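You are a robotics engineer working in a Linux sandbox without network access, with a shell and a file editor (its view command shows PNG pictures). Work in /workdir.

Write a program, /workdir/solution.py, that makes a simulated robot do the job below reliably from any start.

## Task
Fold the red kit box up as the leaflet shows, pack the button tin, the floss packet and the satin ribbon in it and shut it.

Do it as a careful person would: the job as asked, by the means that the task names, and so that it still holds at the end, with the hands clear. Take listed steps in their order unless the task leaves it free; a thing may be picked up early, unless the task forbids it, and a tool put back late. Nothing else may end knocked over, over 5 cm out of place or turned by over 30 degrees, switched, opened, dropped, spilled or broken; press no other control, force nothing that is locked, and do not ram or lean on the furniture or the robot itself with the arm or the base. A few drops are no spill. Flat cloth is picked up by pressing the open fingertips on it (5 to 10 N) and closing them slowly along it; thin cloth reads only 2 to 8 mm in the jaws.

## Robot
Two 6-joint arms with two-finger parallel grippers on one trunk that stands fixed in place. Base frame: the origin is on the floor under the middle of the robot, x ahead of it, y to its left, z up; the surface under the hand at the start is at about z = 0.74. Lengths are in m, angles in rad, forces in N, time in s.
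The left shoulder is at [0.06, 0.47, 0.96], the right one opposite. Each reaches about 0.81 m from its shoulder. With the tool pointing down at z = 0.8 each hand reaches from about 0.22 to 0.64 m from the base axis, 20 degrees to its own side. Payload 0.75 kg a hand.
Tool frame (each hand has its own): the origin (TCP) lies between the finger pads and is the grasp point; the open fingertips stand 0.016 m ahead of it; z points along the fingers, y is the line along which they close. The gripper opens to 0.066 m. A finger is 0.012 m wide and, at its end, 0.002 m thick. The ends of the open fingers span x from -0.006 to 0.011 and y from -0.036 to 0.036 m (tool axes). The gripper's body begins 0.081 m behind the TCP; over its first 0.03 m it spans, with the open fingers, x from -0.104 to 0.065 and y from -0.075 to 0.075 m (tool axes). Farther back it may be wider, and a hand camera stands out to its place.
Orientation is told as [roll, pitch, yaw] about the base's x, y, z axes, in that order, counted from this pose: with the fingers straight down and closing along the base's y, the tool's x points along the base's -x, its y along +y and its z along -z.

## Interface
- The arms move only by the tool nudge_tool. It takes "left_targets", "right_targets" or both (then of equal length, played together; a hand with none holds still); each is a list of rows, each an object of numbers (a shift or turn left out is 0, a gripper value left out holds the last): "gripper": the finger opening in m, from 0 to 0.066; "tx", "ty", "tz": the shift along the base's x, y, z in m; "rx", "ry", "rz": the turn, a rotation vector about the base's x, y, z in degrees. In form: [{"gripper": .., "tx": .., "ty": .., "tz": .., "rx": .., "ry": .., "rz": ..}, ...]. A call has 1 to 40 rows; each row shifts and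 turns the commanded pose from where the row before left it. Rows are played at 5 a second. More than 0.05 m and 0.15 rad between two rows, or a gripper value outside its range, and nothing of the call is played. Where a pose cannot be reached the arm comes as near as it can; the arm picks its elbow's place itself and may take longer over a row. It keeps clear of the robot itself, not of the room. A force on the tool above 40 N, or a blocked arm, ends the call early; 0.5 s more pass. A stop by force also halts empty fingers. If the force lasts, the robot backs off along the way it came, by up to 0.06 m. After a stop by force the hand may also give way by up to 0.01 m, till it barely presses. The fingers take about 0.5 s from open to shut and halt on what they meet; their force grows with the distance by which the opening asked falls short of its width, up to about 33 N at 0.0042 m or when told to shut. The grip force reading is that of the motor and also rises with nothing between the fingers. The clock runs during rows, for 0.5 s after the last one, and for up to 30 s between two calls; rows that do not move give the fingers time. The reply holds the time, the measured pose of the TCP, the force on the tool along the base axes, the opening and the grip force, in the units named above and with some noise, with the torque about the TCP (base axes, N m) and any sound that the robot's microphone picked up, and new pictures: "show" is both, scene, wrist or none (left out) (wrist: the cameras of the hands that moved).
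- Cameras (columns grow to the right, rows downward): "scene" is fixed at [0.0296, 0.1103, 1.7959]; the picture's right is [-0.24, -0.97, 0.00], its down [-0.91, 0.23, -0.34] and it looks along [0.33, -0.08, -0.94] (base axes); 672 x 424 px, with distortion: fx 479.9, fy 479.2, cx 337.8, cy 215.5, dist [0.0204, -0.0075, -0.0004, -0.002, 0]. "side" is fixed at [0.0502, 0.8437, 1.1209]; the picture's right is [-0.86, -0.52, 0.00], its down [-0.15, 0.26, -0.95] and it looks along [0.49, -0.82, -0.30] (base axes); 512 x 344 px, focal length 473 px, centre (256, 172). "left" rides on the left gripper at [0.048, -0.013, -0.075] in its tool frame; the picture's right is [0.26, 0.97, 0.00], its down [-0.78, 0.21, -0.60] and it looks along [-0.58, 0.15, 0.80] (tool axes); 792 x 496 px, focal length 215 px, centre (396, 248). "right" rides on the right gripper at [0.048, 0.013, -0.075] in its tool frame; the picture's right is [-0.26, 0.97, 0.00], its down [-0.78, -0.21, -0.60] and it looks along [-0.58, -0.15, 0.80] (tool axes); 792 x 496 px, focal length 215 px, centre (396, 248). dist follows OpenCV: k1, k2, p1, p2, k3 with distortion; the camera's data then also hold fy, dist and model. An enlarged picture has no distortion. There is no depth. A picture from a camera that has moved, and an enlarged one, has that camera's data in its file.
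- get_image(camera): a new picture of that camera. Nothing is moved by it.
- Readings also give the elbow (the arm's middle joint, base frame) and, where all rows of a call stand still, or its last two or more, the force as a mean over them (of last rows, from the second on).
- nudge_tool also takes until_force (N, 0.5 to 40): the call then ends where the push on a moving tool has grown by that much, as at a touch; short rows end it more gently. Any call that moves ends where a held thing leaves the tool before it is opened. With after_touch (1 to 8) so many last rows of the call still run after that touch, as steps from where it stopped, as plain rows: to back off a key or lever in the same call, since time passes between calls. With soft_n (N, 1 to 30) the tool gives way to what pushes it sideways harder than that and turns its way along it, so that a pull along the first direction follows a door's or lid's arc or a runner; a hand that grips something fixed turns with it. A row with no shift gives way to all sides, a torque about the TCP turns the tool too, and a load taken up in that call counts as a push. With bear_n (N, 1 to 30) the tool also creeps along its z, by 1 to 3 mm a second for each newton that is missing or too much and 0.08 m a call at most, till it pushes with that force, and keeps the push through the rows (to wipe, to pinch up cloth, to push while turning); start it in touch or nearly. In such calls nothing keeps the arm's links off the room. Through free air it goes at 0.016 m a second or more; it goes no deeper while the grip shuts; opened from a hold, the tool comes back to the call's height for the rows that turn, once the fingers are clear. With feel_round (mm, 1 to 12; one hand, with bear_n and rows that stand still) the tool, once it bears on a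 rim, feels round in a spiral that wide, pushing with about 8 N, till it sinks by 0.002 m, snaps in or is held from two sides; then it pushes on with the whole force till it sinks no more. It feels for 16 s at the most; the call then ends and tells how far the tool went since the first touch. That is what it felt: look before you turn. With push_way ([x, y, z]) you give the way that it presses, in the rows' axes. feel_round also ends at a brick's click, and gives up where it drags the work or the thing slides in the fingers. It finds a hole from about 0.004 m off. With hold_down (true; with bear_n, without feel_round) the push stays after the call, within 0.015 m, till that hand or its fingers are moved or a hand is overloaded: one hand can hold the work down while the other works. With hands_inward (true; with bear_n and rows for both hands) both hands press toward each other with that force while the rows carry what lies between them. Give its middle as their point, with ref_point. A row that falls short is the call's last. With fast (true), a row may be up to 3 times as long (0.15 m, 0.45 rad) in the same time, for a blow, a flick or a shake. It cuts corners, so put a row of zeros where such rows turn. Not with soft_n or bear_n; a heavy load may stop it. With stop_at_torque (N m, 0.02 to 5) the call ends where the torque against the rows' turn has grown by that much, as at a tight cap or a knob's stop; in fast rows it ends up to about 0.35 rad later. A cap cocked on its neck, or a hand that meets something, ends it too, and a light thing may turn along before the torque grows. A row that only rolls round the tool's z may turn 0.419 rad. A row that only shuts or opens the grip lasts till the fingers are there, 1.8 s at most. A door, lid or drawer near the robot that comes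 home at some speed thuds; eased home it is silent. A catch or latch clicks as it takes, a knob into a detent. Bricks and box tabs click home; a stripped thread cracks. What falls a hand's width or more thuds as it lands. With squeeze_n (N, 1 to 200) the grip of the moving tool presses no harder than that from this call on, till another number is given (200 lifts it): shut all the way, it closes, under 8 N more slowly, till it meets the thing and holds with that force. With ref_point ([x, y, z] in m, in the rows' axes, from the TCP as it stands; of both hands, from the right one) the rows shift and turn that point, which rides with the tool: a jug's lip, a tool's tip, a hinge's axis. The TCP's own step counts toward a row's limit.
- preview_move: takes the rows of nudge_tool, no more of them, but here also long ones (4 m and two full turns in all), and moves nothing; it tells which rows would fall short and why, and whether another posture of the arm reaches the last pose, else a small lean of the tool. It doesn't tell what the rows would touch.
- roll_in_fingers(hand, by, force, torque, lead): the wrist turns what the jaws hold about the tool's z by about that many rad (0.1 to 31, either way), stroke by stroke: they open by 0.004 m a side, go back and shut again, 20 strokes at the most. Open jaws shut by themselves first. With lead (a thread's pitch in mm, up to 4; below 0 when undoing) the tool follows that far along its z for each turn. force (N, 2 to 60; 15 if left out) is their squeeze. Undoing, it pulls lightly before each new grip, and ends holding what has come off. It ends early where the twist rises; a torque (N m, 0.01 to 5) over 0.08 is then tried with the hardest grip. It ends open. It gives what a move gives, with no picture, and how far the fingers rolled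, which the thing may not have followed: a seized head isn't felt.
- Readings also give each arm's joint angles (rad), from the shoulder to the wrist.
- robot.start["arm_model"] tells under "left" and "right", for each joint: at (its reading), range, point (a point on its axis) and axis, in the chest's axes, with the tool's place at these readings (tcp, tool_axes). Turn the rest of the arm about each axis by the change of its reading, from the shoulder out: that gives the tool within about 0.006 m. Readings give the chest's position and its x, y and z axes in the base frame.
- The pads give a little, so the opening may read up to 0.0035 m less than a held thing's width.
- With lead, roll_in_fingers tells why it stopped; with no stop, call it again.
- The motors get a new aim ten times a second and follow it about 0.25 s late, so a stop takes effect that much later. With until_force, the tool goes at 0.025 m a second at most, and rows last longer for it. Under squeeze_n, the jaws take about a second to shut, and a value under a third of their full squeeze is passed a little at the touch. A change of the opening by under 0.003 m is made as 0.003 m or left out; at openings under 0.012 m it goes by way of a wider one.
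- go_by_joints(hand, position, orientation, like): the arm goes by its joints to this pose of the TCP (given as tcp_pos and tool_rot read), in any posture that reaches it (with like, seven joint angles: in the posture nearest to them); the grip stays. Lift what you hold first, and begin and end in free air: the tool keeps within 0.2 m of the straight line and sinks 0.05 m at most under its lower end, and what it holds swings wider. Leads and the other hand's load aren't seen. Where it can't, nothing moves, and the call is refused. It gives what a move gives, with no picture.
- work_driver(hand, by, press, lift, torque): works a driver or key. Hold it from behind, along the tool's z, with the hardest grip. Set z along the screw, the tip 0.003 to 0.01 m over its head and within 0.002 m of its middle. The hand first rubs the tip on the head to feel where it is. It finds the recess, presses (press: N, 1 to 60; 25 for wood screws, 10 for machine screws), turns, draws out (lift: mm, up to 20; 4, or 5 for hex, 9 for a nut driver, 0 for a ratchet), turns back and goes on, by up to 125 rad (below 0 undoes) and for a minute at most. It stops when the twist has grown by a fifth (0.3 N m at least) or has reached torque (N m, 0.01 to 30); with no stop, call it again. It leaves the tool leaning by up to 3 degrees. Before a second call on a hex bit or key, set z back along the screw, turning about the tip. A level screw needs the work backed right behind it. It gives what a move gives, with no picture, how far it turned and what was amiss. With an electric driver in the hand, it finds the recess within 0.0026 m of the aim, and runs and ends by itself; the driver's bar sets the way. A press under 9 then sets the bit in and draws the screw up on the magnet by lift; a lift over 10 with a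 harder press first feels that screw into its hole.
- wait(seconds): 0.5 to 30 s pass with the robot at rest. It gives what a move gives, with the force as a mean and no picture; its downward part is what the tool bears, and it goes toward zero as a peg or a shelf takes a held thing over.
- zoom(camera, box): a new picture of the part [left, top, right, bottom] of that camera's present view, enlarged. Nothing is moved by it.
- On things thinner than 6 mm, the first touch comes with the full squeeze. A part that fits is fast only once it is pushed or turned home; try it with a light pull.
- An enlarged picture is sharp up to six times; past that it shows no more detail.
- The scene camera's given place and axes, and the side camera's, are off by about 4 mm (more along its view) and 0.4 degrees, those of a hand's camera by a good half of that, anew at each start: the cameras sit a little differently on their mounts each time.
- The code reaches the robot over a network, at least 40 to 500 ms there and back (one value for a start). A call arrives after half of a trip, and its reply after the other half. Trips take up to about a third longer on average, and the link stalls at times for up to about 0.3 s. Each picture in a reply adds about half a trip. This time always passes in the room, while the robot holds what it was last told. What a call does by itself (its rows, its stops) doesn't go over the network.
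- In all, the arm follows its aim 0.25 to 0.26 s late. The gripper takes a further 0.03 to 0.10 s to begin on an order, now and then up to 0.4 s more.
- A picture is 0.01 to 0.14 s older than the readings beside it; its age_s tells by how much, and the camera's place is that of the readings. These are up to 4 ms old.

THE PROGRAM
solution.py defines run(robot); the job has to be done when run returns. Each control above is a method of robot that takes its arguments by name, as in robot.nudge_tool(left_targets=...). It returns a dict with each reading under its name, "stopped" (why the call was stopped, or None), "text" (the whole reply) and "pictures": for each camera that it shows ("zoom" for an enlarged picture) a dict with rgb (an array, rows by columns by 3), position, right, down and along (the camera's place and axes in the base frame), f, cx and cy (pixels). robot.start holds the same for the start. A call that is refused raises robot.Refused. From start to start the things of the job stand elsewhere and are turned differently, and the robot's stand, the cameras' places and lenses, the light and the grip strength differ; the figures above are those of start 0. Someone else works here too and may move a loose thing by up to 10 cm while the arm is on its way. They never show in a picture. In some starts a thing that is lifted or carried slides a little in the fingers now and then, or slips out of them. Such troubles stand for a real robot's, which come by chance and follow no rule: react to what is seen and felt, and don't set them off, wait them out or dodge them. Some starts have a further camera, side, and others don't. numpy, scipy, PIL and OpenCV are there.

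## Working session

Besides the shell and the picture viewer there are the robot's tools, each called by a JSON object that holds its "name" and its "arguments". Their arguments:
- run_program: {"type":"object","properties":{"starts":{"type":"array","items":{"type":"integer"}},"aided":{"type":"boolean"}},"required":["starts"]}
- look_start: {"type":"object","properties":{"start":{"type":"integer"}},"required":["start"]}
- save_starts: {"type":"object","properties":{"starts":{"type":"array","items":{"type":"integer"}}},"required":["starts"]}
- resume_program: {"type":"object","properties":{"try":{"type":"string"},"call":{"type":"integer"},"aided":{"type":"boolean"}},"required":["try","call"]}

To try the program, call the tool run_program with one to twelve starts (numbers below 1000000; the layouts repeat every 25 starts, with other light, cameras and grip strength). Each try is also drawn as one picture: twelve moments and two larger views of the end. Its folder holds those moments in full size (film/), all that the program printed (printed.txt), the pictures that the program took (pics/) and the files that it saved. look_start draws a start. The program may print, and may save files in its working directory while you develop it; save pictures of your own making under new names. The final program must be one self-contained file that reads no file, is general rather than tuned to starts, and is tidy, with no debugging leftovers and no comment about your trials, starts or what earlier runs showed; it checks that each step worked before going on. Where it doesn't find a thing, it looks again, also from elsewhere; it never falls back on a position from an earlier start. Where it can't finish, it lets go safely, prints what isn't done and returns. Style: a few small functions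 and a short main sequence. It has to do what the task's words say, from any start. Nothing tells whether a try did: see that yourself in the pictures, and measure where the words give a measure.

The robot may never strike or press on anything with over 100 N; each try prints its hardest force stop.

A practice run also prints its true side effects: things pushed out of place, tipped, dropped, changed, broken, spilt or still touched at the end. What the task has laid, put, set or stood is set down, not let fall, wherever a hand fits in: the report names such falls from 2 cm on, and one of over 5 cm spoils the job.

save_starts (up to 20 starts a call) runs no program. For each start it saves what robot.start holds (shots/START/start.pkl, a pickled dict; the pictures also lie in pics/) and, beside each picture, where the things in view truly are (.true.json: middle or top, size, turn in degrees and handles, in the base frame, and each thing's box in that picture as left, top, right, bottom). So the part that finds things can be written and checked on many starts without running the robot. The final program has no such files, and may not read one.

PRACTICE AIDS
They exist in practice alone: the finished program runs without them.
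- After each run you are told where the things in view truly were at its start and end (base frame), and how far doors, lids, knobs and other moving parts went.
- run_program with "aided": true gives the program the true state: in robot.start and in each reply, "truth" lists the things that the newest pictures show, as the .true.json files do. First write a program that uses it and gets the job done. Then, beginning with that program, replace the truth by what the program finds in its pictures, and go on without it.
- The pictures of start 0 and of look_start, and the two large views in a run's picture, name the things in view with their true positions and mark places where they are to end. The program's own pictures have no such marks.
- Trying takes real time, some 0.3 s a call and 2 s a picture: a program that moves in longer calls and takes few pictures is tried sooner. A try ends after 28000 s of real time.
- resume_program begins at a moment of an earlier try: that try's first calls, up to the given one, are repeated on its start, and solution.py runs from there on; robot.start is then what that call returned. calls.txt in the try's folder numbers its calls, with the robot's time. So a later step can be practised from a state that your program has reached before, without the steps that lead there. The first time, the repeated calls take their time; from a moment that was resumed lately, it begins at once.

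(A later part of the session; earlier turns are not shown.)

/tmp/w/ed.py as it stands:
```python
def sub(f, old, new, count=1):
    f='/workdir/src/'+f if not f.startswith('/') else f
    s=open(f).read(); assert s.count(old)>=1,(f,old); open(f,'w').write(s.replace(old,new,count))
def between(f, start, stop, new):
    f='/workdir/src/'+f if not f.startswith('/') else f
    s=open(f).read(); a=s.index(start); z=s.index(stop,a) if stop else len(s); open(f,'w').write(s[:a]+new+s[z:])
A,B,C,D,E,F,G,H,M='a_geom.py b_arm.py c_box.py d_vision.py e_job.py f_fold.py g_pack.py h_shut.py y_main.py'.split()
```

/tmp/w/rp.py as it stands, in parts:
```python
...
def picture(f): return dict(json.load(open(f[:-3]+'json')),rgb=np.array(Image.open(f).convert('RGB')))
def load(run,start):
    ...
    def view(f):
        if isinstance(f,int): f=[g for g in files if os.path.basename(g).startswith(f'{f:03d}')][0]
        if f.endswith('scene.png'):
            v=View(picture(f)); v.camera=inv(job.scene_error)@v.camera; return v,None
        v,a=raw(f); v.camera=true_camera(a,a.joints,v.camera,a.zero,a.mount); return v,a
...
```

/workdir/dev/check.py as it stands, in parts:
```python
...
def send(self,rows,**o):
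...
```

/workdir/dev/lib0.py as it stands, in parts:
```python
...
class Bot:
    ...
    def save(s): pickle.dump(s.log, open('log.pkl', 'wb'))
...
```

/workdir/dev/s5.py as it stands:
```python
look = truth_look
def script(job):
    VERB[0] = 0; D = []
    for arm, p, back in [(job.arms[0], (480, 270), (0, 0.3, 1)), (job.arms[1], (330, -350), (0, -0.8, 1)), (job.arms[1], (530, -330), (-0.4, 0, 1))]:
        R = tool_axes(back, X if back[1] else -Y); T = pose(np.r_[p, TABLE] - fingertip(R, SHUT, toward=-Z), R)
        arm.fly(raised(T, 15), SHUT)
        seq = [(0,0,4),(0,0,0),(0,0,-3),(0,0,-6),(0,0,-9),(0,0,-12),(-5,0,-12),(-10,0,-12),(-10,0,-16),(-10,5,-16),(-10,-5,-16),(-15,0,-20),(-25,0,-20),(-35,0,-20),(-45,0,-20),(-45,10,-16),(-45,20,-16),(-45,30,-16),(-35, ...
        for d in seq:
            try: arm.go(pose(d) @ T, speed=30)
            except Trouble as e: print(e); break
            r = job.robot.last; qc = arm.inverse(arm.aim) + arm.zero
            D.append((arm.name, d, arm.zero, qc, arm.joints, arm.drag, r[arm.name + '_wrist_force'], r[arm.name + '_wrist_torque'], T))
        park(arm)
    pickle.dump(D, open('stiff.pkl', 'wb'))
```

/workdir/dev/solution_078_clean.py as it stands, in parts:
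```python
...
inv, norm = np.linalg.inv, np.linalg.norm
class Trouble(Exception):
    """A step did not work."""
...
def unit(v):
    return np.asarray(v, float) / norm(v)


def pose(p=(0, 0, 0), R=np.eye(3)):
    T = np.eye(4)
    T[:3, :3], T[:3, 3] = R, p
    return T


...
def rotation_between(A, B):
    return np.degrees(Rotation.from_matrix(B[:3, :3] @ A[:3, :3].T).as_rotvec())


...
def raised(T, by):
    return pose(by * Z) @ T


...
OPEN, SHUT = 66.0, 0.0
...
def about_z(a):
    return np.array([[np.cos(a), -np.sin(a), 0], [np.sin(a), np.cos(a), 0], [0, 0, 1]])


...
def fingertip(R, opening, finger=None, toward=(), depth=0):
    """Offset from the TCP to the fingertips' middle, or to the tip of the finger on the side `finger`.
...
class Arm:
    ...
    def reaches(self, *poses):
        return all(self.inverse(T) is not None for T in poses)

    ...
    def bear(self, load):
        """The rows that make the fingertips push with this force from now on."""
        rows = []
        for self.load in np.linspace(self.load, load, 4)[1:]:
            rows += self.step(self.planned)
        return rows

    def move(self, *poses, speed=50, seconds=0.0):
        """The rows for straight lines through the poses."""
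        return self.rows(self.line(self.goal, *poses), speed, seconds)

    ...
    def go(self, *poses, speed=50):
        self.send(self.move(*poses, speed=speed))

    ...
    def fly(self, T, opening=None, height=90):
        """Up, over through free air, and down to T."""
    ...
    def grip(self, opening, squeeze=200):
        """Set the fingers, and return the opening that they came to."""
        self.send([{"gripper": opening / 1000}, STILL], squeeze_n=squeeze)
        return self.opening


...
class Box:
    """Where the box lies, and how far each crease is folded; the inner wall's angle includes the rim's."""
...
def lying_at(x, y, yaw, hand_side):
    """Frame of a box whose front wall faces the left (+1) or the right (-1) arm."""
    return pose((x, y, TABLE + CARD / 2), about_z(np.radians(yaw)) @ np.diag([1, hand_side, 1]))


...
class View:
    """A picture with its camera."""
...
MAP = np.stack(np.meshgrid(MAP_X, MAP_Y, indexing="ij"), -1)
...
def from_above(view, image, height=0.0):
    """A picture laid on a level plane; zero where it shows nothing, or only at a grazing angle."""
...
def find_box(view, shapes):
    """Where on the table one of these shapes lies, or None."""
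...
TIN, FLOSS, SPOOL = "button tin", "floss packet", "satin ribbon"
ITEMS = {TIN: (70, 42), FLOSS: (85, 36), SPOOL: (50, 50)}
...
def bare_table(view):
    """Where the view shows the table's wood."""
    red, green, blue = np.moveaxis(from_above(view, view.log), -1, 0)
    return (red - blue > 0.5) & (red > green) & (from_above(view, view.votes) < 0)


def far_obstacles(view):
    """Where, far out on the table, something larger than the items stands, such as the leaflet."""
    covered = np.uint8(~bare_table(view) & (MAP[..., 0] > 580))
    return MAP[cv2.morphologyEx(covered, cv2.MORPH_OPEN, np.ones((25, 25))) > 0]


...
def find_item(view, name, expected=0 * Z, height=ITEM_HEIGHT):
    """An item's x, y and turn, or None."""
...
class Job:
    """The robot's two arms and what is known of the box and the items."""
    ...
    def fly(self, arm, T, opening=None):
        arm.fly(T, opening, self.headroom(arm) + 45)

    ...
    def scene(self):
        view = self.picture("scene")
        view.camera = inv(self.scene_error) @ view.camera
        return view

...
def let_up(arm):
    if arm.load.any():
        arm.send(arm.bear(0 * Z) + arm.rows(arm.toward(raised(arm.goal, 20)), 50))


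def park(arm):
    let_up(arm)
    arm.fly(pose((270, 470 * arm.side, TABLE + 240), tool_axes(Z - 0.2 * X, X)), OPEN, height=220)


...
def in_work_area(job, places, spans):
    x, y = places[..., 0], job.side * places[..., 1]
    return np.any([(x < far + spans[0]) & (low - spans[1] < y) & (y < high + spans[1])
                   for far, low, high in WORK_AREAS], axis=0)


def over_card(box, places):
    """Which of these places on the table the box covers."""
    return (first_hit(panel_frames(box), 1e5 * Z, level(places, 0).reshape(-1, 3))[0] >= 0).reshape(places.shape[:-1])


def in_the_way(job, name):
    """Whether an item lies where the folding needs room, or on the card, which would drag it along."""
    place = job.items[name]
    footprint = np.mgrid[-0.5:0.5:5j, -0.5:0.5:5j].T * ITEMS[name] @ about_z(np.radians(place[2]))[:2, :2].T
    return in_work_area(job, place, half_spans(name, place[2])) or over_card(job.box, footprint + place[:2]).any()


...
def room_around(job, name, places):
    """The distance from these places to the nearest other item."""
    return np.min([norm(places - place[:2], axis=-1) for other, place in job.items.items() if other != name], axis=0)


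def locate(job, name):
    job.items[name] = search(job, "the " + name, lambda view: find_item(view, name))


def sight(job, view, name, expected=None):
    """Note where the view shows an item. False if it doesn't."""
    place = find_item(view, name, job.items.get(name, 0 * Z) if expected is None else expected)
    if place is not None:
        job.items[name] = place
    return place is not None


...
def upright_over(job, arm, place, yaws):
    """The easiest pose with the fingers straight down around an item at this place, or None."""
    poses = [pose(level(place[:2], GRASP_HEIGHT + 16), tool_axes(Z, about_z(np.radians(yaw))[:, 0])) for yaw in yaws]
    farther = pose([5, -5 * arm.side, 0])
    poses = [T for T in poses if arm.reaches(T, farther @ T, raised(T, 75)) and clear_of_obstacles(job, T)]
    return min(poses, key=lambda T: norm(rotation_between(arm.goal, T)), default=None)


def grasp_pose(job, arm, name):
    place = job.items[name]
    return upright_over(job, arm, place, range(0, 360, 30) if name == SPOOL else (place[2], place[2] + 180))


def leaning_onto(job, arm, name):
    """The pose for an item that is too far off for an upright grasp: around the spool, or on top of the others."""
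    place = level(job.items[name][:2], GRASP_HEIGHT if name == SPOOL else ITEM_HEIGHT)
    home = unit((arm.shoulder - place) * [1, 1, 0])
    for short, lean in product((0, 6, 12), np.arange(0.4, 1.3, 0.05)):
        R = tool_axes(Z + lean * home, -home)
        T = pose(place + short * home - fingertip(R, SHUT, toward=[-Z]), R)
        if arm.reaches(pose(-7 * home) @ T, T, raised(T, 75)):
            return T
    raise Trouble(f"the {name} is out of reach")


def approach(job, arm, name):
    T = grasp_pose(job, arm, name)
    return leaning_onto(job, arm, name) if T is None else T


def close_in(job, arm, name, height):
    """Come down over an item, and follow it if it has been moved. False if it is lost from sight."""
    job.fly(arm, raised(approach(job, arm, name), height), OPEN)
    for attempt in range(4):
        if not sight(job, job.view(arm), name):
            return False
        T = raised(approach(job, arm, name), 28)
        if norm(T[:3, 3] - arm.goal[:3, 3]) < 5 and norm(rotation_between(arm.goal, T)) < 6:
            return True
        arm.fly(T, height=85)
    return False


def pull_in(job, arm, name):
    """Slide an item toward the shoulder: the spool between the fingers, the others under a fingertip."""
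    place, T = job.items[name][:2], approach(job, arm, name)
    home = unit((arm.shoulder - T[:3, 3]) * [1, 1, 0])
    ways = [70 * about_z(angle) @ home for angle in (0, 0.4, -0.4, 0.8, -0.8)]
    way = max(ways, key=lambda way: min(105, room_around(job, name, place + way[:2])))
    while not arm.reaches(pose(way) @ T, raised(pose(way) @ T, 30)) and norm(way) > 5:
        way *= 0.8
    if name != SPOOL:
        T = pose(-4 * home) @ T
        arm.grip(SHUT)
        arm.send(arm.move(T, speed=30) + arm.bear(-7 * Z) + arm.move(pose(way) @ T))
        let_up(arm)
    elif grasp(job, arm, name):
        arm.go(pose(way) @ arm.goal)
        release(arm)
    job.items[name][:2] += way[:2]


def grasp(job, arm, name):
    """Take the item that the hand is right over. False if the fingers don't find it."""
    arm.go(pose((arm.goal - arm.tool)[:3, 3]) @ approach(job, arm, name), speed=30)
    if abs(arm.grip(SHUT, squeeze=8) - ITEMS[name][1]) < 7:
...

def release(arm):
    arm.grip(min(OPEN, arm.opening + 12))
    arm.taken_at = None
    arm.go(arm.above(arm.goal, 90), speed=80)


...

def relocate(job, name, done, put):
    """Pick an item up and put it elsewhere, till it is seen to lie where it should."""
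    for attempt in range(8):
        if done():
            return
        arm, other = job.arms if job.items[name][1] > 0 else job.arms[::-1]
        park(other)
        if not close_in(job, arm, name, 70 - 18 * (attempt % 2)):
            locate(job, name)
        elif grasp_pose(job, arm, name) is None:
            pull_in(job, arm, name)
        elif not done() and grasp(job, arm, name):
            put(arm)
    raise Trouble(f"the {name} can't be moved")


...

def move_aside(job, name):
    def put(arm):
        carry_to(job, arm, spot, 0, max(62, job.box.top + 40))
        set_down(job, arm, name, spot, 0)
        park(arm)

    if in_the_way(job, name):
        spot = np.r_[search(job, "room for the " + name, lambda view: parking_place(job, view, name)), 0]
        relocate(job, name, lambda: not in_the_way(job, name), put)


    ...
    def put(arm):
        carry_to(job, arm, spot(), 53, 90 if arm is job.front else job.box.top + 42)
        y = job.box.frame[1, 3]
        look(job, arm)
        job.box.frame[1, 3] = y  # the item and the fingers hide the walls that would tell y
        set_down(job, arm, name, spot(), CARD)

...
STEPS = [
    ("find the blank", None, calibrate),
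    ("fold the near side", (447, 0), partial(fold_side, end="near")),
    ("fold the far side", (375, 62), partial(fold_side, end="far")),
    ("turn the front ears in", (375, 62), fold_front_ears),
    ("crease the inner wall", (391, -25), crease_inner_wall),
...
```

```bash
cd /workdir; cat src/b_arm.py
```

```text
# -------------------------------------------------------------------- arms

UPPER_ARM, ELBOW_BEND, FOREARM, HAND = np.hypot(300, 60), np.arctan2(60, 300), 300.0, 200.0
JOINT_LOW = np.array([-3.0, -1.7, 0.3, -2.8, 0.25, -2.95])
JOINT_HIGH = np.array([3.0, 1.19, 3.0, 2.8, 2.1, 2.95])
JOINT_LAG = np.array([6, 11, 7.5, 3, 2.5, 5]) * 1e-3
JOINT_DROOP = np.array([0, 21, 0, 0, 0, 0]) * 1e-3
JOINT_STIFFNESS = np.array([85, 240, 240, 60, 125, 40]) * 1e3
OPEN, SHUT = 66.0, 0.0
ROW_TIME, STILL = 0.2, {"tx": 0.0}


def about_y(a):
    return np.array([[np.cos(a), 0, np.sin(a)], [0, 1, 0], [-np.sin(a), 0, np.cos(a)]])


def about_z(a):
    return np.array([[np.cos(a), -np.sin(a), 0], [np.sin(a), np.cos(a), 0], [0, 0, 1]])


def tool_axes(back, bulge):
    """Tool axes with the wrist toward `back` and the gripper's bulky side toward `bulge`."""
    z = -unit(back)
    y = unit(np.cross(bulge, z))
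    return np.array([np.cross(y, z), y, z]).T


def fingertip(R, opening, finger=None, toward=(), depth=0):
    """Offset from the TCP to the fingertips' middle, or to the tip of the finger on the side `finger`.

    For each direction in `toward`, it is moved out to the surface of the fingers' last `depth` mm.
    """
    sides = (1, -1) if finger is None else (np.sign(R[:, 1] @ finger),)
    corners = np.array([R @ [x, side * (opening / 2 + y), 16 - d] for d in (0, depth) for side in sides
                        for x in (-3.5 - 0.4 * d, 7.5 + 0.25 * d) for y in (-0.35 + 0.1 * d, 1.15 + 0.45 * d)])
    middle = corners[:len(corners) // 2].mean(axis=0)
    return middle + sum((way * max((corners - middle) @ way) for way in toward), np.zeros(3))


class Arm:
    """One arm: its kinematics, its calibration and the moves that it makes."""

    def __init__(self, robot, name):
        self.robot, self.name = robot, name
        self.side = 1 if name == "left" else -1
        self.shoulder = np.array([60.0, 470.0 * self.side, 960.0])
        self.zero, self.mount = np.zeros(6), np.eye(4)
        self.other, self.taken_at, self.clicks = None, None, 0
        self.start_from(robot.start)

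    def start_from(self, reply):
        """Plan on from the readings of an arm at rest, which hangs a little below its command."""
        self.take_readings(reply)
        self.planned, self.drag, self.load = self.joints, np.sign(JOINT_DROOP), np.zeros(3)
        self.aim = self.forward(self.joints - JOINT_DROOP)
        self.sent = self.planned, self.aim, self.drag, self.load

    def take_readings(self, reply):
        a, s = reply[self.name + "_joint angles"], self.side
        self.joints = np.array([-s * a[0], a[1], a[3], -s * a[4], a[5], -s * a[6]])
        self.opening = 1000 * reply[self.name + "_gripper_width"]

    def forward(self, q):
        forearm = about_z(q[0]) @ about_y(q[1] + q[2])
        R = forearm @ about_z(q[3]) @ about_y(q[4]) @ about_z(q[5])
        elbow = self.shoulder + about_z(q[0]) @ about_y(q[1] + ELBOW_BEND)[:, 2] * UPPER_ARM
        return pose(elbow + forearm[:, 2] * FOREARM + R[:, 2] * HAND, R)

    def inverse(self, T):
        """The joint readings that put the tool at T, or None if it is out of reach."""
        w = T[:3, 3] - T[:3, 2] * HAND - self.shoulder
        d = norm(w)
        if not 100 < d < UPPER_ARM + FOREARM:
            return None
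        lift = np.arccos((UPPER_ARM ** 2 + d ** 2 - FOREARM ** 2) / (2 * UPPER_ARM * d))
        elbow = np.arccos((UPPER_ARM ** 2 + FOREARM ** 2 - d ** 2) / (2 * UPPER_ARM * FOREARM))
        q = [np.arctan2(w[1], w[0]), np.arccos(w[2] / d) - lift - ELBOW_BEND, np.pi - elbow + ELBOW_BEND]
        M = (about_z(q[0]) @ about_y(q[1] + q[2])).T @ T[:3, :3]
        q += [np.arctan2(M[1, 2], M[0, 2]), np.arccos(np.clip(M[2, 2], -1, 1)), np.arctan2(M[2, 1], -M[2, 0])]
        q = np.array(q) - self.zero
        return q if np.all((JOINT_LOW < q) & (q < JOINT_HIGH)) else None

    def reaches(self, *poses):
        return all(self.inverse(T) is not None for T in poses)

    def solve(self, T):
        q = self.inverse(T)
        if q is None:
            raise Trouble(f"the {self.name} hand can't reach {T[:3, 3].round()}")
        return q

    @property
    def goal(self):
        return self.forward(self.planned + self.zero)

    @property
    def tool(self):
        return self.forward(self.joints + self.zero)

    def command(self, q):
        """The joint command that, with sag, friction and the load, brings the joints to q."""
        T = self.forward(q)
        out = T[:2, 2] @ [np.cos(q[0]), np.sin(q[0])]
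        upper, fore = np.sin(q[1] + ELBOW_BEND), np.sin(q[1] + q[2])
        sag = [0, 5.2 * upper + 24.5 * fore + 6.1 * out, 2.9 * fore + 1.3 * out, 0, 4.8 * out, 0]
        levers = np.array([carry(self.forward(q + dq) - T, 16 * Z) for dq in 1e-4 * np.eye(6)]) / 1e-4
        return q - 1e-3 * np.array(sag) + JOINT_LAG * self.drag + levers @ self.load / JOINT_STIFFNESS

    def line(self, start, *poses):
        """Joint path along straight lines from `start` through the poses."""
        return [self.solve(T) for A, B in zip((start, *poses), poses) for T in way_between(A, B)]

    def toward(self, T):
        """Joint path along as much of the straight line to T as is in reach."""
        return [self.planned, *map(self.solve, filter(self.reaches, way_between(self.goal, T)))]

    def rows(self, path, speeds, seconds=0.0):
        """Rows that follow a joint path with a gentle start and end."""
        path = np.array([self.planned, *path])
        tools = [self.forward(q) for q in path]
        shift = norm(np.diff([T[:3, 3] for T in tools], axis=0), axis=1) / speeds
        swing = np.array([norm(rotation_between(A, B)) for A, B in zip(tools, tools[1:])]) / 30
        spin = abs(np.diff(path, axis=0)).max(axis=1) / 0.7
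        clock = np.r_[0, np.cumsum(np.max([shift, swing, spin], axis=0) + 1e-9)]
        count = int(np.ceil(max(clock[-1], seconds) / ROW_TIME)) + 2
        k = np.arange(count)
        pace = np.cumsum(np.minimum(1, np.minimum((k + 1) / 2, (count - k) / 4)))
        times = pace / pace[-1] * clock[-1]
        return sum((self.step(np.array([np.interp(t, clock, joint) for joint in path.T])) for t in times), [])

    def step(self, q):
        """The rows that aim the joints at q."""
        self.drag = np.clip(self.drag + (q - self.planned) / 0.005, -1, 1)
        T = self.forward(self.command(q))
        step = np.r_[(T[:3, 3] - self.aim[:3, 3]) / 1000, rotation_between(self.aim, T)]
        parts = 1 + int(max(norm(step[:3]) / 0.049, norm(step[3:]) / 8.5))
        self.planned, self.aim = q, T
        return [dict(zip(("tx", "ty", "tz", "rx", "ry", "rz"), (step / parts).tolist()))] * parts

    def bear(self, load):
        """The rows that make the fingertips push with this force from now on."""
        rows = []
        for self.load in np.linspace(self.load, load, 4)[1:]:
            rows += self.step(self.planned)
        return rows

    def move(self, *poses, speed=50, seconds=0.0):
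        """The rows for straight lines through the poses."""
        return self.rows(self.line(self.goal, *poses), speed, seconds)

    def send(self, rows, **options):
        play({self: rows}, **options)

    def go(self, *poses, speed=50):
        self.send(self.move(*poses, speed=speed))

    def above(self, T, height):
        """T raised to a height over the table, and drawn toward the shoulder if the reach asks for it."""
        rise, home = max(0, TABLE + height - T[2, 3]), unit((self.shoulder - T[:3, 3]) * [1, 1, 0])
        options = [pose(rise * (Z + share * home)) @ T for share in (0, 0.15, 0.3, 0.6, 1)]
        return next(filter(self.reaches, options), options[0])

    def fly(self, T, opening=None, height=90):
        """Up, over through free air, and down to T."""
        above = self.above(T, height)
        up = self.toward(self.above(self.goal, height))
        over = list(np.linspace(up[-1], self.solve(above), 30)[1:])
        down = self.line(above, T)
        rows = self.rows(up + over + down, np.repeat([120, 200, 120], [len(up), len(over), len(down)]))
        if opening is not None:
            clear = min(len(rows) - 1, 2 + len(up) // 4)
            rows[clear] = dict(rows[clear], gripper=opening / 1000)
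        self.send(rows)
        self.take_up_slack(0.3)

    def forget_unsent(self):
        """Go back to the last command that the robot got, after a move couldn't be planned to its end."""
        self.planned, self.aim, self.drag, self.load = self.sent

    def take_up_slack(self, share):
        """In free air: put this share of the joints' error down to a drift of the command."""
        self.aim = self.forward(self.command(self.planned) + share * (self.joints - self.planned))

    def grip(self, opening, squeeze=200):
        """Set the fingers, and return the opening that they came to."""
        self.send([{"gripper": opening / 1000}, STILL], squeeze_n=squeeze)
        return self.opening


def play(plans, **options):
    """Play each arm's rows, all at the same time. A stop halts both arms, also the one that had no rows."""
    count, first = max(map(len, plans.values())), next(iter(plans))
    for k in range(0, count, 40):
        targets = {arm.name + "_targets": (rows + [STILL] * count)[k:min(count, k + 40)] for arm, rows in plans.items()}
        reply = first.robot.nudge_tool(**targets, **options)
        first.clicks += str(reply.get("heard")).count("click")
        stop = reply["stopped"] or next((text for key, text in reply.items() if "out of reach" in key), None)
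        if stop:
            for arm in (first, first.other) if reply["stopped"] else plans:
                arm.start_from(reply)
            raise Slip(stop) if "left the tool" in stop else Trouble(stop)
        for arm in plans:
            arm.take_readings(reply)
            arm.sent = arm.planned, arm.aim, arm.drag, arm.load
```

```bash
cd /workdir; cat > /tmp/w/e1.py <<'EOF'
exec(open('/tmp/w/ed.py').read())
sub(D,'''    covered = np.uint8(~bare_table(view) & (MAP[..., 0] > 580))
''','''    _, patch, stats, _ = cv2.connectedComponentsWithStats(np.uint8(bare_table(view)), connectivity=4)
    wood = (patch > 0) & (stats[patch, cv2.CC_STAT_AREA] > 2400)  # smaller patches of its colour are print
    covered = np.uint8((from_above(view, view.log[..., 0]) > 0) & ~wood & (MAP[..., 0] > 580))
''')
EOF
python3 /tmp/w/e1.py
cat > /tmp/w/pobs.py <<'EOF'
exec(open('/tmp/w/rp.py').read())
def old_obs(view):
    covered = np.uint8(~bare_table(view) & (MAP[..., 0] > 580))
    return MAP[cv2.morphologyEx(covered, cv2.MORPH_OPEN, np.ones((25, 25))) > 0]
ims=[]
dirs=sorted(glob.glob('/workdir/runs/07[358]_start*'),key=lambda d:int(d.split('start')[1])%25)
for d in dirs:
    sc=sorted(f for f in glob.glob(d+'/pics/*scene.png') if '/000' not in f)
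    if len(sc)<3: continue
    v=View(picture(sc[2])); im=from_above(v,v.rgb).copy()
    for obs,col in ((old_obs(v),(0,0,255)),(far_obstacles(v),(255,0,255))):
        m=np.zeros(im.shape[:2],np.uint8); m[np.int32(obs[:,0]/2.5+.5),np.int32((obs[:,1]+750)/2.5+.5)]=1
        cs,_=cv2.findContours(m,cv2.RETR_LIST,cv2.CHAIN_APPROX_NONE); cv2.drawContours(im,cs,-1,col,3 if col[0]==0 else 2)
    im=im[200:][::-1,::-1].copy(); cv2.putText(im,d.split('/')[-1][4:]+' L%d'%(int(d.split('start')[1])%25),(5,150),0,0.6,(255,255,255),2)
    ims.append(im)
print(len(ims))
while len(ims)%3: ims.append(0*ims[0])
big=np.vstack([np.hstack(ims[k:k+3]) for k in range(0,len(ims),3)])
Image.fromarray(big[:960]).save('/tmp/w/obs1.png'); Image.fromarray(big[960:]).save('/tmp/w/obs2.png')
EOF
python3 /tmp/w/pobs.py
```

```text
36
```

View /tmp/w/obs1.png

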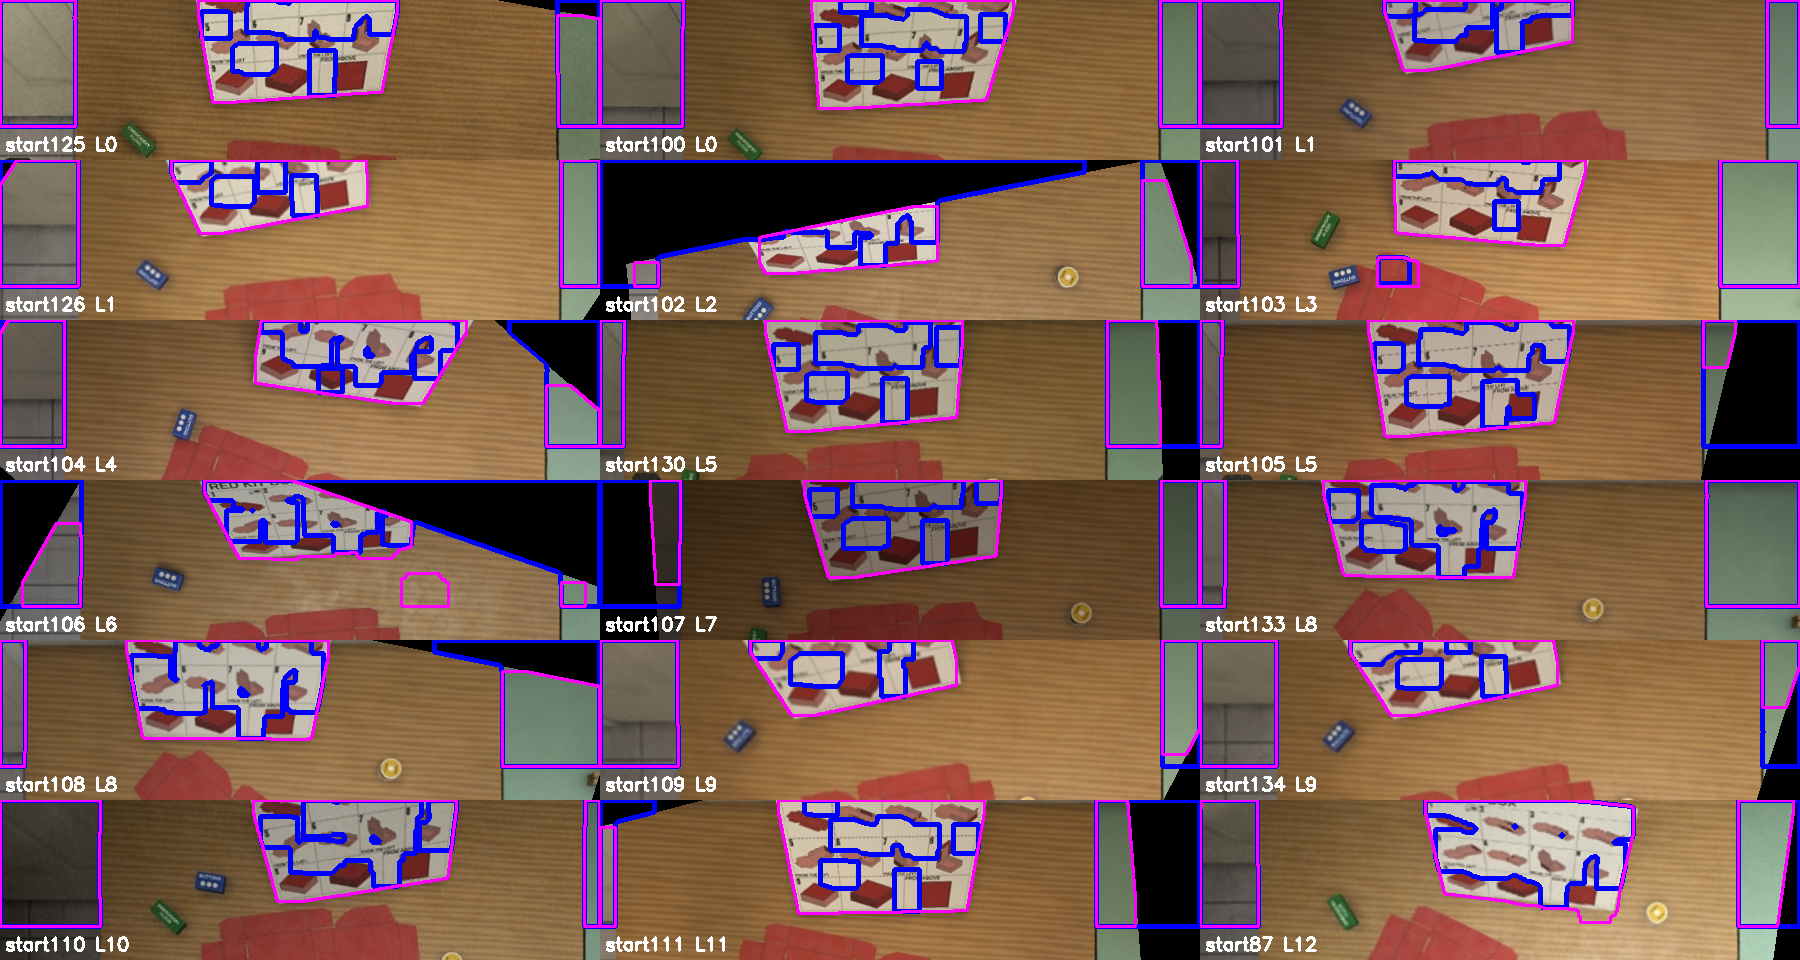

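View /tmp/w/obs2.png

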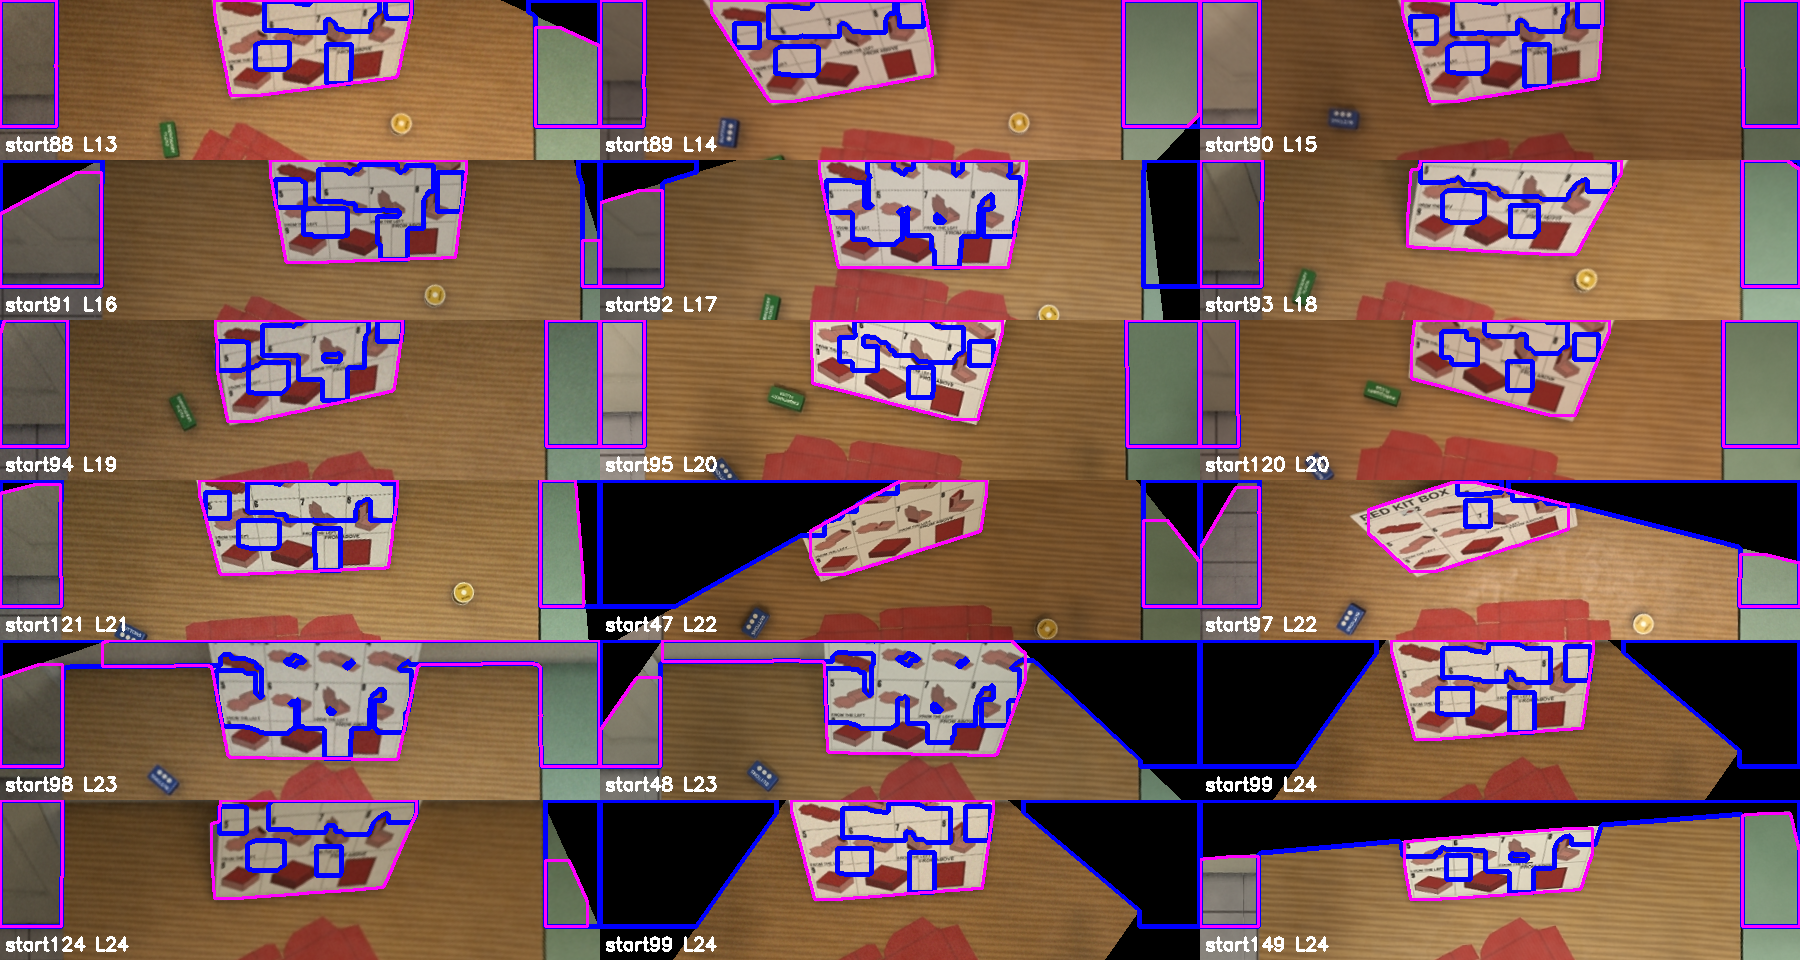

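```bash
cd /workdir; cat > /tmp/w/e2.py <<'EOF'
exec(open('/tmp/w/ed.py').read())
between(G,'def grasp_pose(','def leaning_onto(','')
sub(G,'product((0, 6, 12), np.arange','product((0, 4, 8, 12), np.arange')
between(G,'def approach(','def release(','''def approach(job, arm, name):
    place = job.items[name]
    T = upright_over(job, arm, place, range(0, 360, 30) if name == SPOOL else (place[2], place[2] + 180))
    return leaning_onto(job, arm, name) if T is None else T


def leans(T):
    return T[2, 2] > -0.99


def close_in(job, arm, name, height):
    """Come down over an item, and follow it if it has been moved. Returns the pose at it, or None if it is lost."""
    T = approach(job, arm, name)
    job.fly(arm, raised(T, height), OPEN)
    for attempt in range(5):
        if not sight(job, job.view(arm), name):
            break
        T = leaning_onto(job, arm, name) if attempt and leans(T) else approach(job, arm, name)
        if norm((raised(T, 28) - arm.goal)[:3, 3]) < 5 and norm(rotation_between(arm.goal, T)) < 6:
            return T
        arm.fly(raised(T, 28), height=85)
    return None


def pull_in(job, arm, name, T):
    """Slide an item toward the shoulder: the spool between the fingers, the others under a fingertip."""
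    place, home = job.items[name][:2], unit((arm.shoulder - T[:3, 3]) * [1, 1, 0])
    ways = [70 * about_z(angle) @ home for angle in (0, 0.4, -0.4, 0.8, -0.8)]
    way = max(ways, key=lambda way: min(105, room_around(job, name, place + way[:2])))
    while not arm.reaches(pose(way) @ T, raised(pose(way) @ T, 30)) and norm(way) > 5:
        way *= 0.8
    if name != SPOOL:
        T = pose(-4 * home) @ T
        arm.grip(SHUT)
        arm.send(arm.move(T, speed=30) + arm.bear(-7 * Z) + arm.move(pose(way) @ T))
        let_up(arm)
    elif grasp(arm, name, T):
        arm.go(pose(way) @ arm.goal)
        release(arm)
    job.items[name][:2] += way[:2]


def grasp(arm, name, T):
    """Take the item that the hand is right over. False if the fingers don't find it."""
    arm.go(pose((arm.goal - arm.tool)[:3, 3]) @ T, speed=30)
    if abs(arm.grip(SHUT, squeeze=8) - ITEMS[name][1]) < 7:
        arm.taken_at = arm.goal
    else:
        arm.grip(OPEN)
    return arm.taken_at is not None


''')
between(G,'def relocate(','def move_aside(','''def hand_for(job, name):
    left, right = job.arms
    return left if job.items[name][1] > 0 else right


def relocate(job, name, done, put):
    """Pick an item up and put it elsewhere, till it is seen to lie where it should."""
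    for attempt in range(8):
        if done():
            return
        arm = hand_for(job, name)
        park(arm.other)
        T = close_in(job, arm, name, 70 - 18 * (attempt % 2))
        if T is None:
            locate(job, name)
        elif leans(T):
            pull_in(job, arm, name, T)
        elif not done() and grasp(arm, name, T):
            put(arm)
    raise Trouble(f"the {name} can't be moved")


def parking_place(job, view, name):
    """A bare spot in reach, on the item's side of the table, that the folding doesn't need; or None."""
    arm = hand_for(job, name)
    bare = bare_table(view) | (norm(MAP - job.items[name][:2], axis=-1) < 0.5 * ITEMS[name][0] + 8)
    bare &= ~over_card(job.box, MAP)
    free = (cv2.erode(np.uint8(bare), np.ones((48, 26))) > 0) & ~in_work_area(job, MAP, (55, 36))
    free &= (room_around(job, name, MAP) > 105) & (abs(MAP[..., 0] - 435) < 135) & (arm.side * MAP[..., 1] > 0)
    spots = sorted(MAP[free], key=lambda spot: norm(spot - (450, 400 * arm.side)))
    return next((spot for spot in spots if upright_over(job, arm, spot, (0, 180)) is not None), None)


''')
EOF
python3 /tmp/w/e2.py; grep -n "grasp_pose\|grasp(\|pull_in\|close_in\|approach" -r src dev/*.py | grep -v solution_ | head -30; cat dev/check.py | head -60; cat /tmp/w/s5.py
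```

```text
src/g_pack.py:83:def approach(job, arm, name):
src/g_pack.py:93:def close_in(job, arm, name, height):
src/g_pack.py:95:    T = approach(job, arm, name)
src/g_pack.py:100:        T = leaning_onto(job, arm, name) if attempt and leans(T) else approach(job, arm, name)
src/g_pack.py:107:def pull_in(job, arm, name, T):
src/g_pack.py:119:    elif grasp(arm, name, T):
src/g_pack.py:125:def grasp(arm, name, T):
src/g_pack.py:175:        T = close_in(job, arm, name, 70 - 18 * (attempt % 2))
src/g_pack.py:179:            pull_in(job, arm, name, T)
src/g_pack.py:180:        elif not done() and grasp(arm, name, T):
"""offline kinematic + clearance check: python3 check.py side script"""
import sys,glob,pickle,inspect
from scipy.spatial import cKDTree
for f in sorted(glob.glob('/workdir/src/[a-y]_*.py')): exec(compile(open(f).read(),f,'exec'))
np.set_printoptions(precision=2, suppress=True, linewidth=200)
def boxpts(x,y,z,st=7):
    g=[np.linspace(a,b,2+int(abs(b-a)/st)) for a,b in (x,y,z)]; P=np.stack(np.meshgrid(*g),-1).reshape(-1,3)
    m=np.zeros(len(P),bool)
    for k,(a,b) in enumerate((x,y,z)): m|=(P[:,k]==a)|(P[:,k]==b)
    return P[m]
def finger(w,s):
    P=[]
    for d in np.r_[0:30:3,30:92:6]:
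        k=min(d,65); P.append(boxpts((-3.5-.404*k,7.5+.25*k),(w/2-.35+.105*min(d,50),w/2+1.15+.445*min(d,58)),(16-d,16-d),5)*[1,s,1])
    return np.concatenate(P)
def body(side): return np.concatenate([boxpts((-18,18),(-75,75),(-100,-75)),boxpts((36,62),(-13*side-12,-13*side+12),(-88,-62)),boxpts((-115,-60),(-25,25),(-140,-85)),boxpts((-60,-18),(-20,20),(-110,-90)),boxpts((-25,25),(-40,40),(-225,-100),10)])
BODY={s:body(s) for s in (1,-1)}; FING={}
def cloud(arm,q,w):
    T=arm.forward(q); w=round(w)
    if w not in FING: FING[w]=np.r_[finger(w,1),finger(w,-1)]
    wr=T[:3,3]-T[:3,2]*200; F=about_z(q[0])@about_y(q[1]+q[2])
    fore=boxpts((-25,25),(-35,35),(-300,0),14)@F.T+wr
    return carry(T,FING[w]),np.r_[carry(T,BODY[arm.side]),fore]
def panelpts(box):
    r,c=np.nonzero(BLANK[::8,::8]>=0); n=BLANK[::8,::8][r,c]; P=np.c_[c*4-400,r*4-400,0*r]; F=panel_frames(box)[n]
    return np.einsum('nij,nj->ni',F[:,:3,:3],P)+F[:,:3,3],n
NAMES=list(PANELS); CLOCK=[0]
_rows=Arm.rows
_step=Arm.step
def rows(self,path,speeds,seconds=0):
    self.log=getattr(self,'log',[])+list(path[::3])+[path[-1]]; return _rows(self,path,speeds,seconds)
def step(self,q):
    if inspect.stack(0)[1].function not in ('<genexpr>','bear'): self.log=getattr(self,'log',[])+[q]
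    return _step(self,q)
Arm.step=step
def play(plans,**o):
    for a,r in plans.items(): send(a,r)
def send(self,rows,**o):
    CLOCK[0]+=len(rows)*.2+.9; self.joints=self.planned
    w0=self.opening
    for r in rows:
        if 'gripper' in r: self.opening=max(1000*r['gripper'],HELD[0] if len(rows)==2 else 0)
    log=getattr(self,'log',[]); self.log=[]
    if not log or QUIET[0]: return
    other=[a for a in JOB.arms if a is not self][0]; tree=cKDTree(np.concatenate(cloud(other,other.planned,other.opening)))
    bp,bn=panelpts(JOB.box); up=bp[:,2]>TABLE+5; bp,bn=np.r_[bp[up],[[0,0,0]]],np.r_[bn[up],0]; bt=cKDTree(bp)
    m=dict(table=999,hand=999,leaf=999,slab=999); hitb=(999,''); hitf=(999,'')
    for k,q in enumerate(log):
        f,b=cloud(self,q,self.opening if k>len(log)/4 else w0); a=np.r_[f,b]
        m['table']=min(m['table'],b[:,2].min()-TABLE); m['hand']=min(m['hand'],tree.query(a[::2],distance_upper_bound=120)[0].min())
        l=a[(a[:,2]<TABLE+270)&(a[:,1]>-200)&(a[:,1]<450)]
        if len(l): m['leaf']=min(m['leaf'],(605+0.36*(l[:,2]-TABLE)-l[:,0]).min())
        m['slab']=min(m['slab'],np.hypot(np.maximum(a[:,0]-175,0),np.maximum(a[:,2]-835,0)).min())
        d,i=bt.query(b,distance_upper_bound=60); j=d.argmin()
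        if d[j]<hitb[0]: hitb=(d[j],NAMES[bn[i[j]]])
        d,i=bt.query(f,distance_upper_bound=60); j=d.argmin()
        if d[j]<hitf[0]: hitf=(d[j],NAMES[bn[i[j]]])
    Q=np.array(log); st=[s.function for s in inspect.stack()[1:5] if s.function not in ('<module>','main','play')]
    print(f"{'<'.join(st)[:38]:38s} {'F' if self is JOB.front else 'L'} n{len(rows):2d} q2<{Q[:,1].max():.2f} q4 {abs(Q[:,3]).max():.1f} q5 {Q[:,4].min():.2f}..{Q[:,4].max():.2f} q6 {abs(Q[:,5]).max():.1f} |",' '.join(f'{k} {v:.0f}' for k,v in m.items() if v<60),'|',*(f'{t} {h[1]} {h[0]:.0f}' for t,h in (('body',hitb),('fing',hitf)) if h[0]<25))
Arm.rows=rows; Arm.send=send; QUIET=[False]; HELD=[1.0]
# offline walk through the whole sequence with perfect looks
REST={'near side':86,'far side':86,'near front ear':75,'far front ear':75,'inner':78,'near back ear':95,'far back ear':95,'near wing':92,'far wing':92,'flap':66,'front':47}
class V: pass
job.view=lambda arm: V; job.scene=lambda: V
job.items={'button tin':np.array([358,318,24.]),'floss packet':np.array([500,450,-29.]),'satin ribbon':np.array([770,-321,0.])}
TRUE=job.items
def find_item(v,name,e=None,h=None): return job.items[name].copy() if h is None else None
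def contents_show(job): return False
job.obstacles=MAP[(MAP[...,0]>610)&(abs(MAP[...,1]-100)<200)]
def bare_table(v): return (abs(MAP[...,1])<520)&(MAP[...,0]>250)
_sd=set_down
def set_down(job,arm,name,place,floor): job.items[name]=np.array(place,float); _sd(job,arm,name,place,floor)
_g=grasp
def grasp(job,arm,name):
    HELD[0]=ITEMS[name][1]; r=_g(job,arm,name); HELD[0]=1; return r
n=[0]
def lid_gap(job):
    stand_by(job,job.front,170); n[0]+=1; return [40,6,0][n[0]-1]
job.arms[0].clicks=2
QUIET[0]=True; DX,DY=map(float,sys.argv[3:5])
for a in job.arms: park(a)
QUIET[0]=False
for title,place,step in STEPS[1:]:
    print('==',title)
    if place:
        QUIET[0]=True; bring(job,(place[0]+DX,place[1]+DY),14); QUIET[0]=False
    try: step(job)
    except Trouble as e: print("FAIL",e)
let_go(job)
```

```bash
cd /workdir; sed -i 's/^def grasp(job,arm,name):/def grasp(arm,name,T):/; s/r=_g(job,arm,name)/r=_g(arm,name,T)/' /tmp/w/s5.py; sed -n 60,90p dev/check.py; nproc; for s in 1 -1; do (python3 dev/check.py $s /tmp/w/s5.py 0 0 > /tmp/w/chk$s.txt 2>&1 &) ; done; sleep 100; grep -c . /tmp/w/chk1.txt /tmp/w/chk-1.txt; grep -h "FAIL\|Error" /tmp/w/chk1.txt /tmp/w/chk-1.txt; tail -n 3 /tmp/w/chk1.txt /tmp/w/chk-1.txt
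```

```text
Arm.rows=rows; Arm.send=send; QUIET=[False]; HELD=[1.0]
class R:
    start=pickle.load(open('/workdir/shots/0/start.pkl','rb'))
    def wait(seconds): CLOCK[0]+=seconds
JOB=job=Job(R); SIDE=int(sys.argv[1]); job.box=Box(lying_at(440,40*SIDE,0,SIDE))
def look(*a,**k): pass
exec(open(sys.argv[2]).read()); print('clock',round(CLOCK[0]))
2
/tmp/w/chk1.txt:231
/tmp/w/chk-1.txt:231
==> /tmp/w/chk1.txt <==
let_go                                 L n 5 q2<0.36 q4 0.0 q5 1.62..1.71 q6 0.9 |  |
fly<park<let_go                        L n13 q2<0.36 q4 0.0 q5 1.16..1.71 q6 0.9 |  |
clock 1149

==> /tmp/w/chk-1.txt <==
let_go                                 F n 5 q2<0.36 q4 0.0 q5 1.62..1.71 q6 0.9 |  |
fly<park<let_go                        F n13 q2<0.36 q4 0.0 q5 1.16..1.71 q6 0.9 |  |
clock 1176
```

```bash
cd /workdir; cat > /tmp/w/dry.py <<'EOF'
exec(open('/tmp/w/rp.py').read())
import time
def old_obs(view):
    covered = np.uint8(~bare_table(view) & (MAP[..., 0] > 580))
    return MAP[cv2.morphologyEx(covered, cv2.MORPH_OPEN, np.ones((25, 25))) > 0]
class R: start=pickle.load(open('/workdir/shots/0/start.pkl','rb'))
dirs=sorted(glob.glob('/workdir/runs/07[358]_start*')+glob.glob('/workdir/runs/068_start*'),key=lambda d:int(d.split('start')[1])%25)[int(sys.argv[1])::2]
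real_bare=bare_table
for d in dirs:
    sc=sorted(f for f in glob.glob(d+'/pics/*scene.png') if '/000' not in f)
    if len(sc)<3: continue
    bare_table=real_bare
    v=View(picture(sc[2])); box=find_box(v,[Box(lying_at(430,0,0,s)) for s in(1,-1)]); items={n:find_item(v,n) for n in ITEMS}
    if any(p is None for p in items.values()): print(d,'item hidden'); continue
    obs=[old_obs(v),far_obstacles(v)]
    b0=real_bare(v)|(cv2.dilate(np.uint8(over_card(box,MAP)),np.ones((13,13)))>0)
    for p in items.values(): b0|=norm(MAP-p[:2],axis=-1)<62
    bare_table=lambda v: b0.copy()
    out=[]
    for o in obs:
        job=Job(R); job.box=Box(box.frame); job.items={n:p.copy() for n,p in items.items()}; job.obstacles=o; log=[]
        def get(n):
            for k in range(4):
                a=hand_for(job,n); T=approach(job,a,n)
                if not leans(T): return
                home=unit((a.shoulder-T[:3,3])*[1,1,0]); job.items[n][:2]+=70*home[:2]; log.append('pull '+n[:2])
        try:
            for _,place,_ in STEPS[1:3]:
                for n in sorted(ITEMS,key=lambda n:job.items[n][0]):
                    if in_the_way(job,n):
                        t=time.time(); s=parking_place(job,v,n); get(n); log.append(f'park {n[:2]} {s}'+(' SLOW' if time.time()-t>2 else '')); job.items[n]=np.r_[s,0]
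                job.box=Box(lying_at(place[0],place[1]*job.side,0,job.side))
            for n in ITEMS: get(n)
        except Exception as e: log.append(f'FAIL {e}')
        out.append('; '.join(log))
    print(d.split('/')[-1],'L%d'%(int(d.split('start')[1])%25),out[1],'' if out[0]==out[1] else '   <<< OLD: '+out[0],flush=True)
EOF
python3 /tmp/w/dry.py 0 > /tmp/w/dry0.txt 2>&1 & python3 /tmp/w/dry.py 1 > /tmp/w/dry1.txt 2>&1; wait; cat /tmp/w/dry0.txt /tmp/w/dry1.txt | sort -t L -k2 -n
```

```text
/workdir/runs/073_start109 item hidden
/workdir/runs/075_start124 item hidden
/workdir/runs/075_start90 item hidden
/workdir/runs/078_start120 item hidden
/workdir/runs/078_start149 item hidden
/workdir/runs/078_start89 item hidden
/workdir/runs/078_start93 item hidden
073_start100 L0  
078_start125 L0  
073_start101 L1 park fl [450. 400.] 
078_start126 L1 park fl [450. 400.] 
075_start102 L2  
073_start103 L3 park sa [ 450.  -432.5]; park bu [422.5 412.5]; pull fl 
075_start104 L4 park sa [ 450.  -432.5]; pull bu; park bu [477.5 402.5] 
073_start105 L5 park sa [ 450. -400.] 
078_start130 L5 park sa [ 450. -400.] 
075_start106 L6 park fl [450.  432.5]; pull bu 
073_start107 L7  
075_start108 L8 park bu [470. 450.] 
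078_start133 L8 park bu [475.  447.5] 
078_start134 L9 park fl [450.  432.5]; pull bu 
073_start110 L10 park sa [ 485. -435.]; pull bu; pull bu 
073_start111 L11 park sa [ 450.  -432.5] 
075_start87 L12  
075_start88 L13 park sa [ 450.  -432.5] 
078_start91 L16 park fl [452.5 415. ]; park sa [ 450.  -432.5] 
075_start92 L17 park sa [ 450.  -432.5] 
075_start94 L19 pull fl 
073_start95 L20 pull fl; pull fl 
073_start121 L21 park fl [407.5 385. ] 
073_start97 L22 park fl [450.  432.5]; park bu [555. 435.] 
078_start47 L22 park fl [450.  432.5]; park bu [555. 435.]    <<< OLD: park fl [450.  432.5]; park bu [350. 465.]
075_start98 L23 park sa [ 450.  -432.5] 
078_start48 L23 park sa [ 450.  -432.5] 
073_start99 L24 park bu [450. 400.]; park sa [ 490.  -432.5] 
075_start99 L24 park bu [450. 400.]; park sa [ 490.  -432.5] 
```

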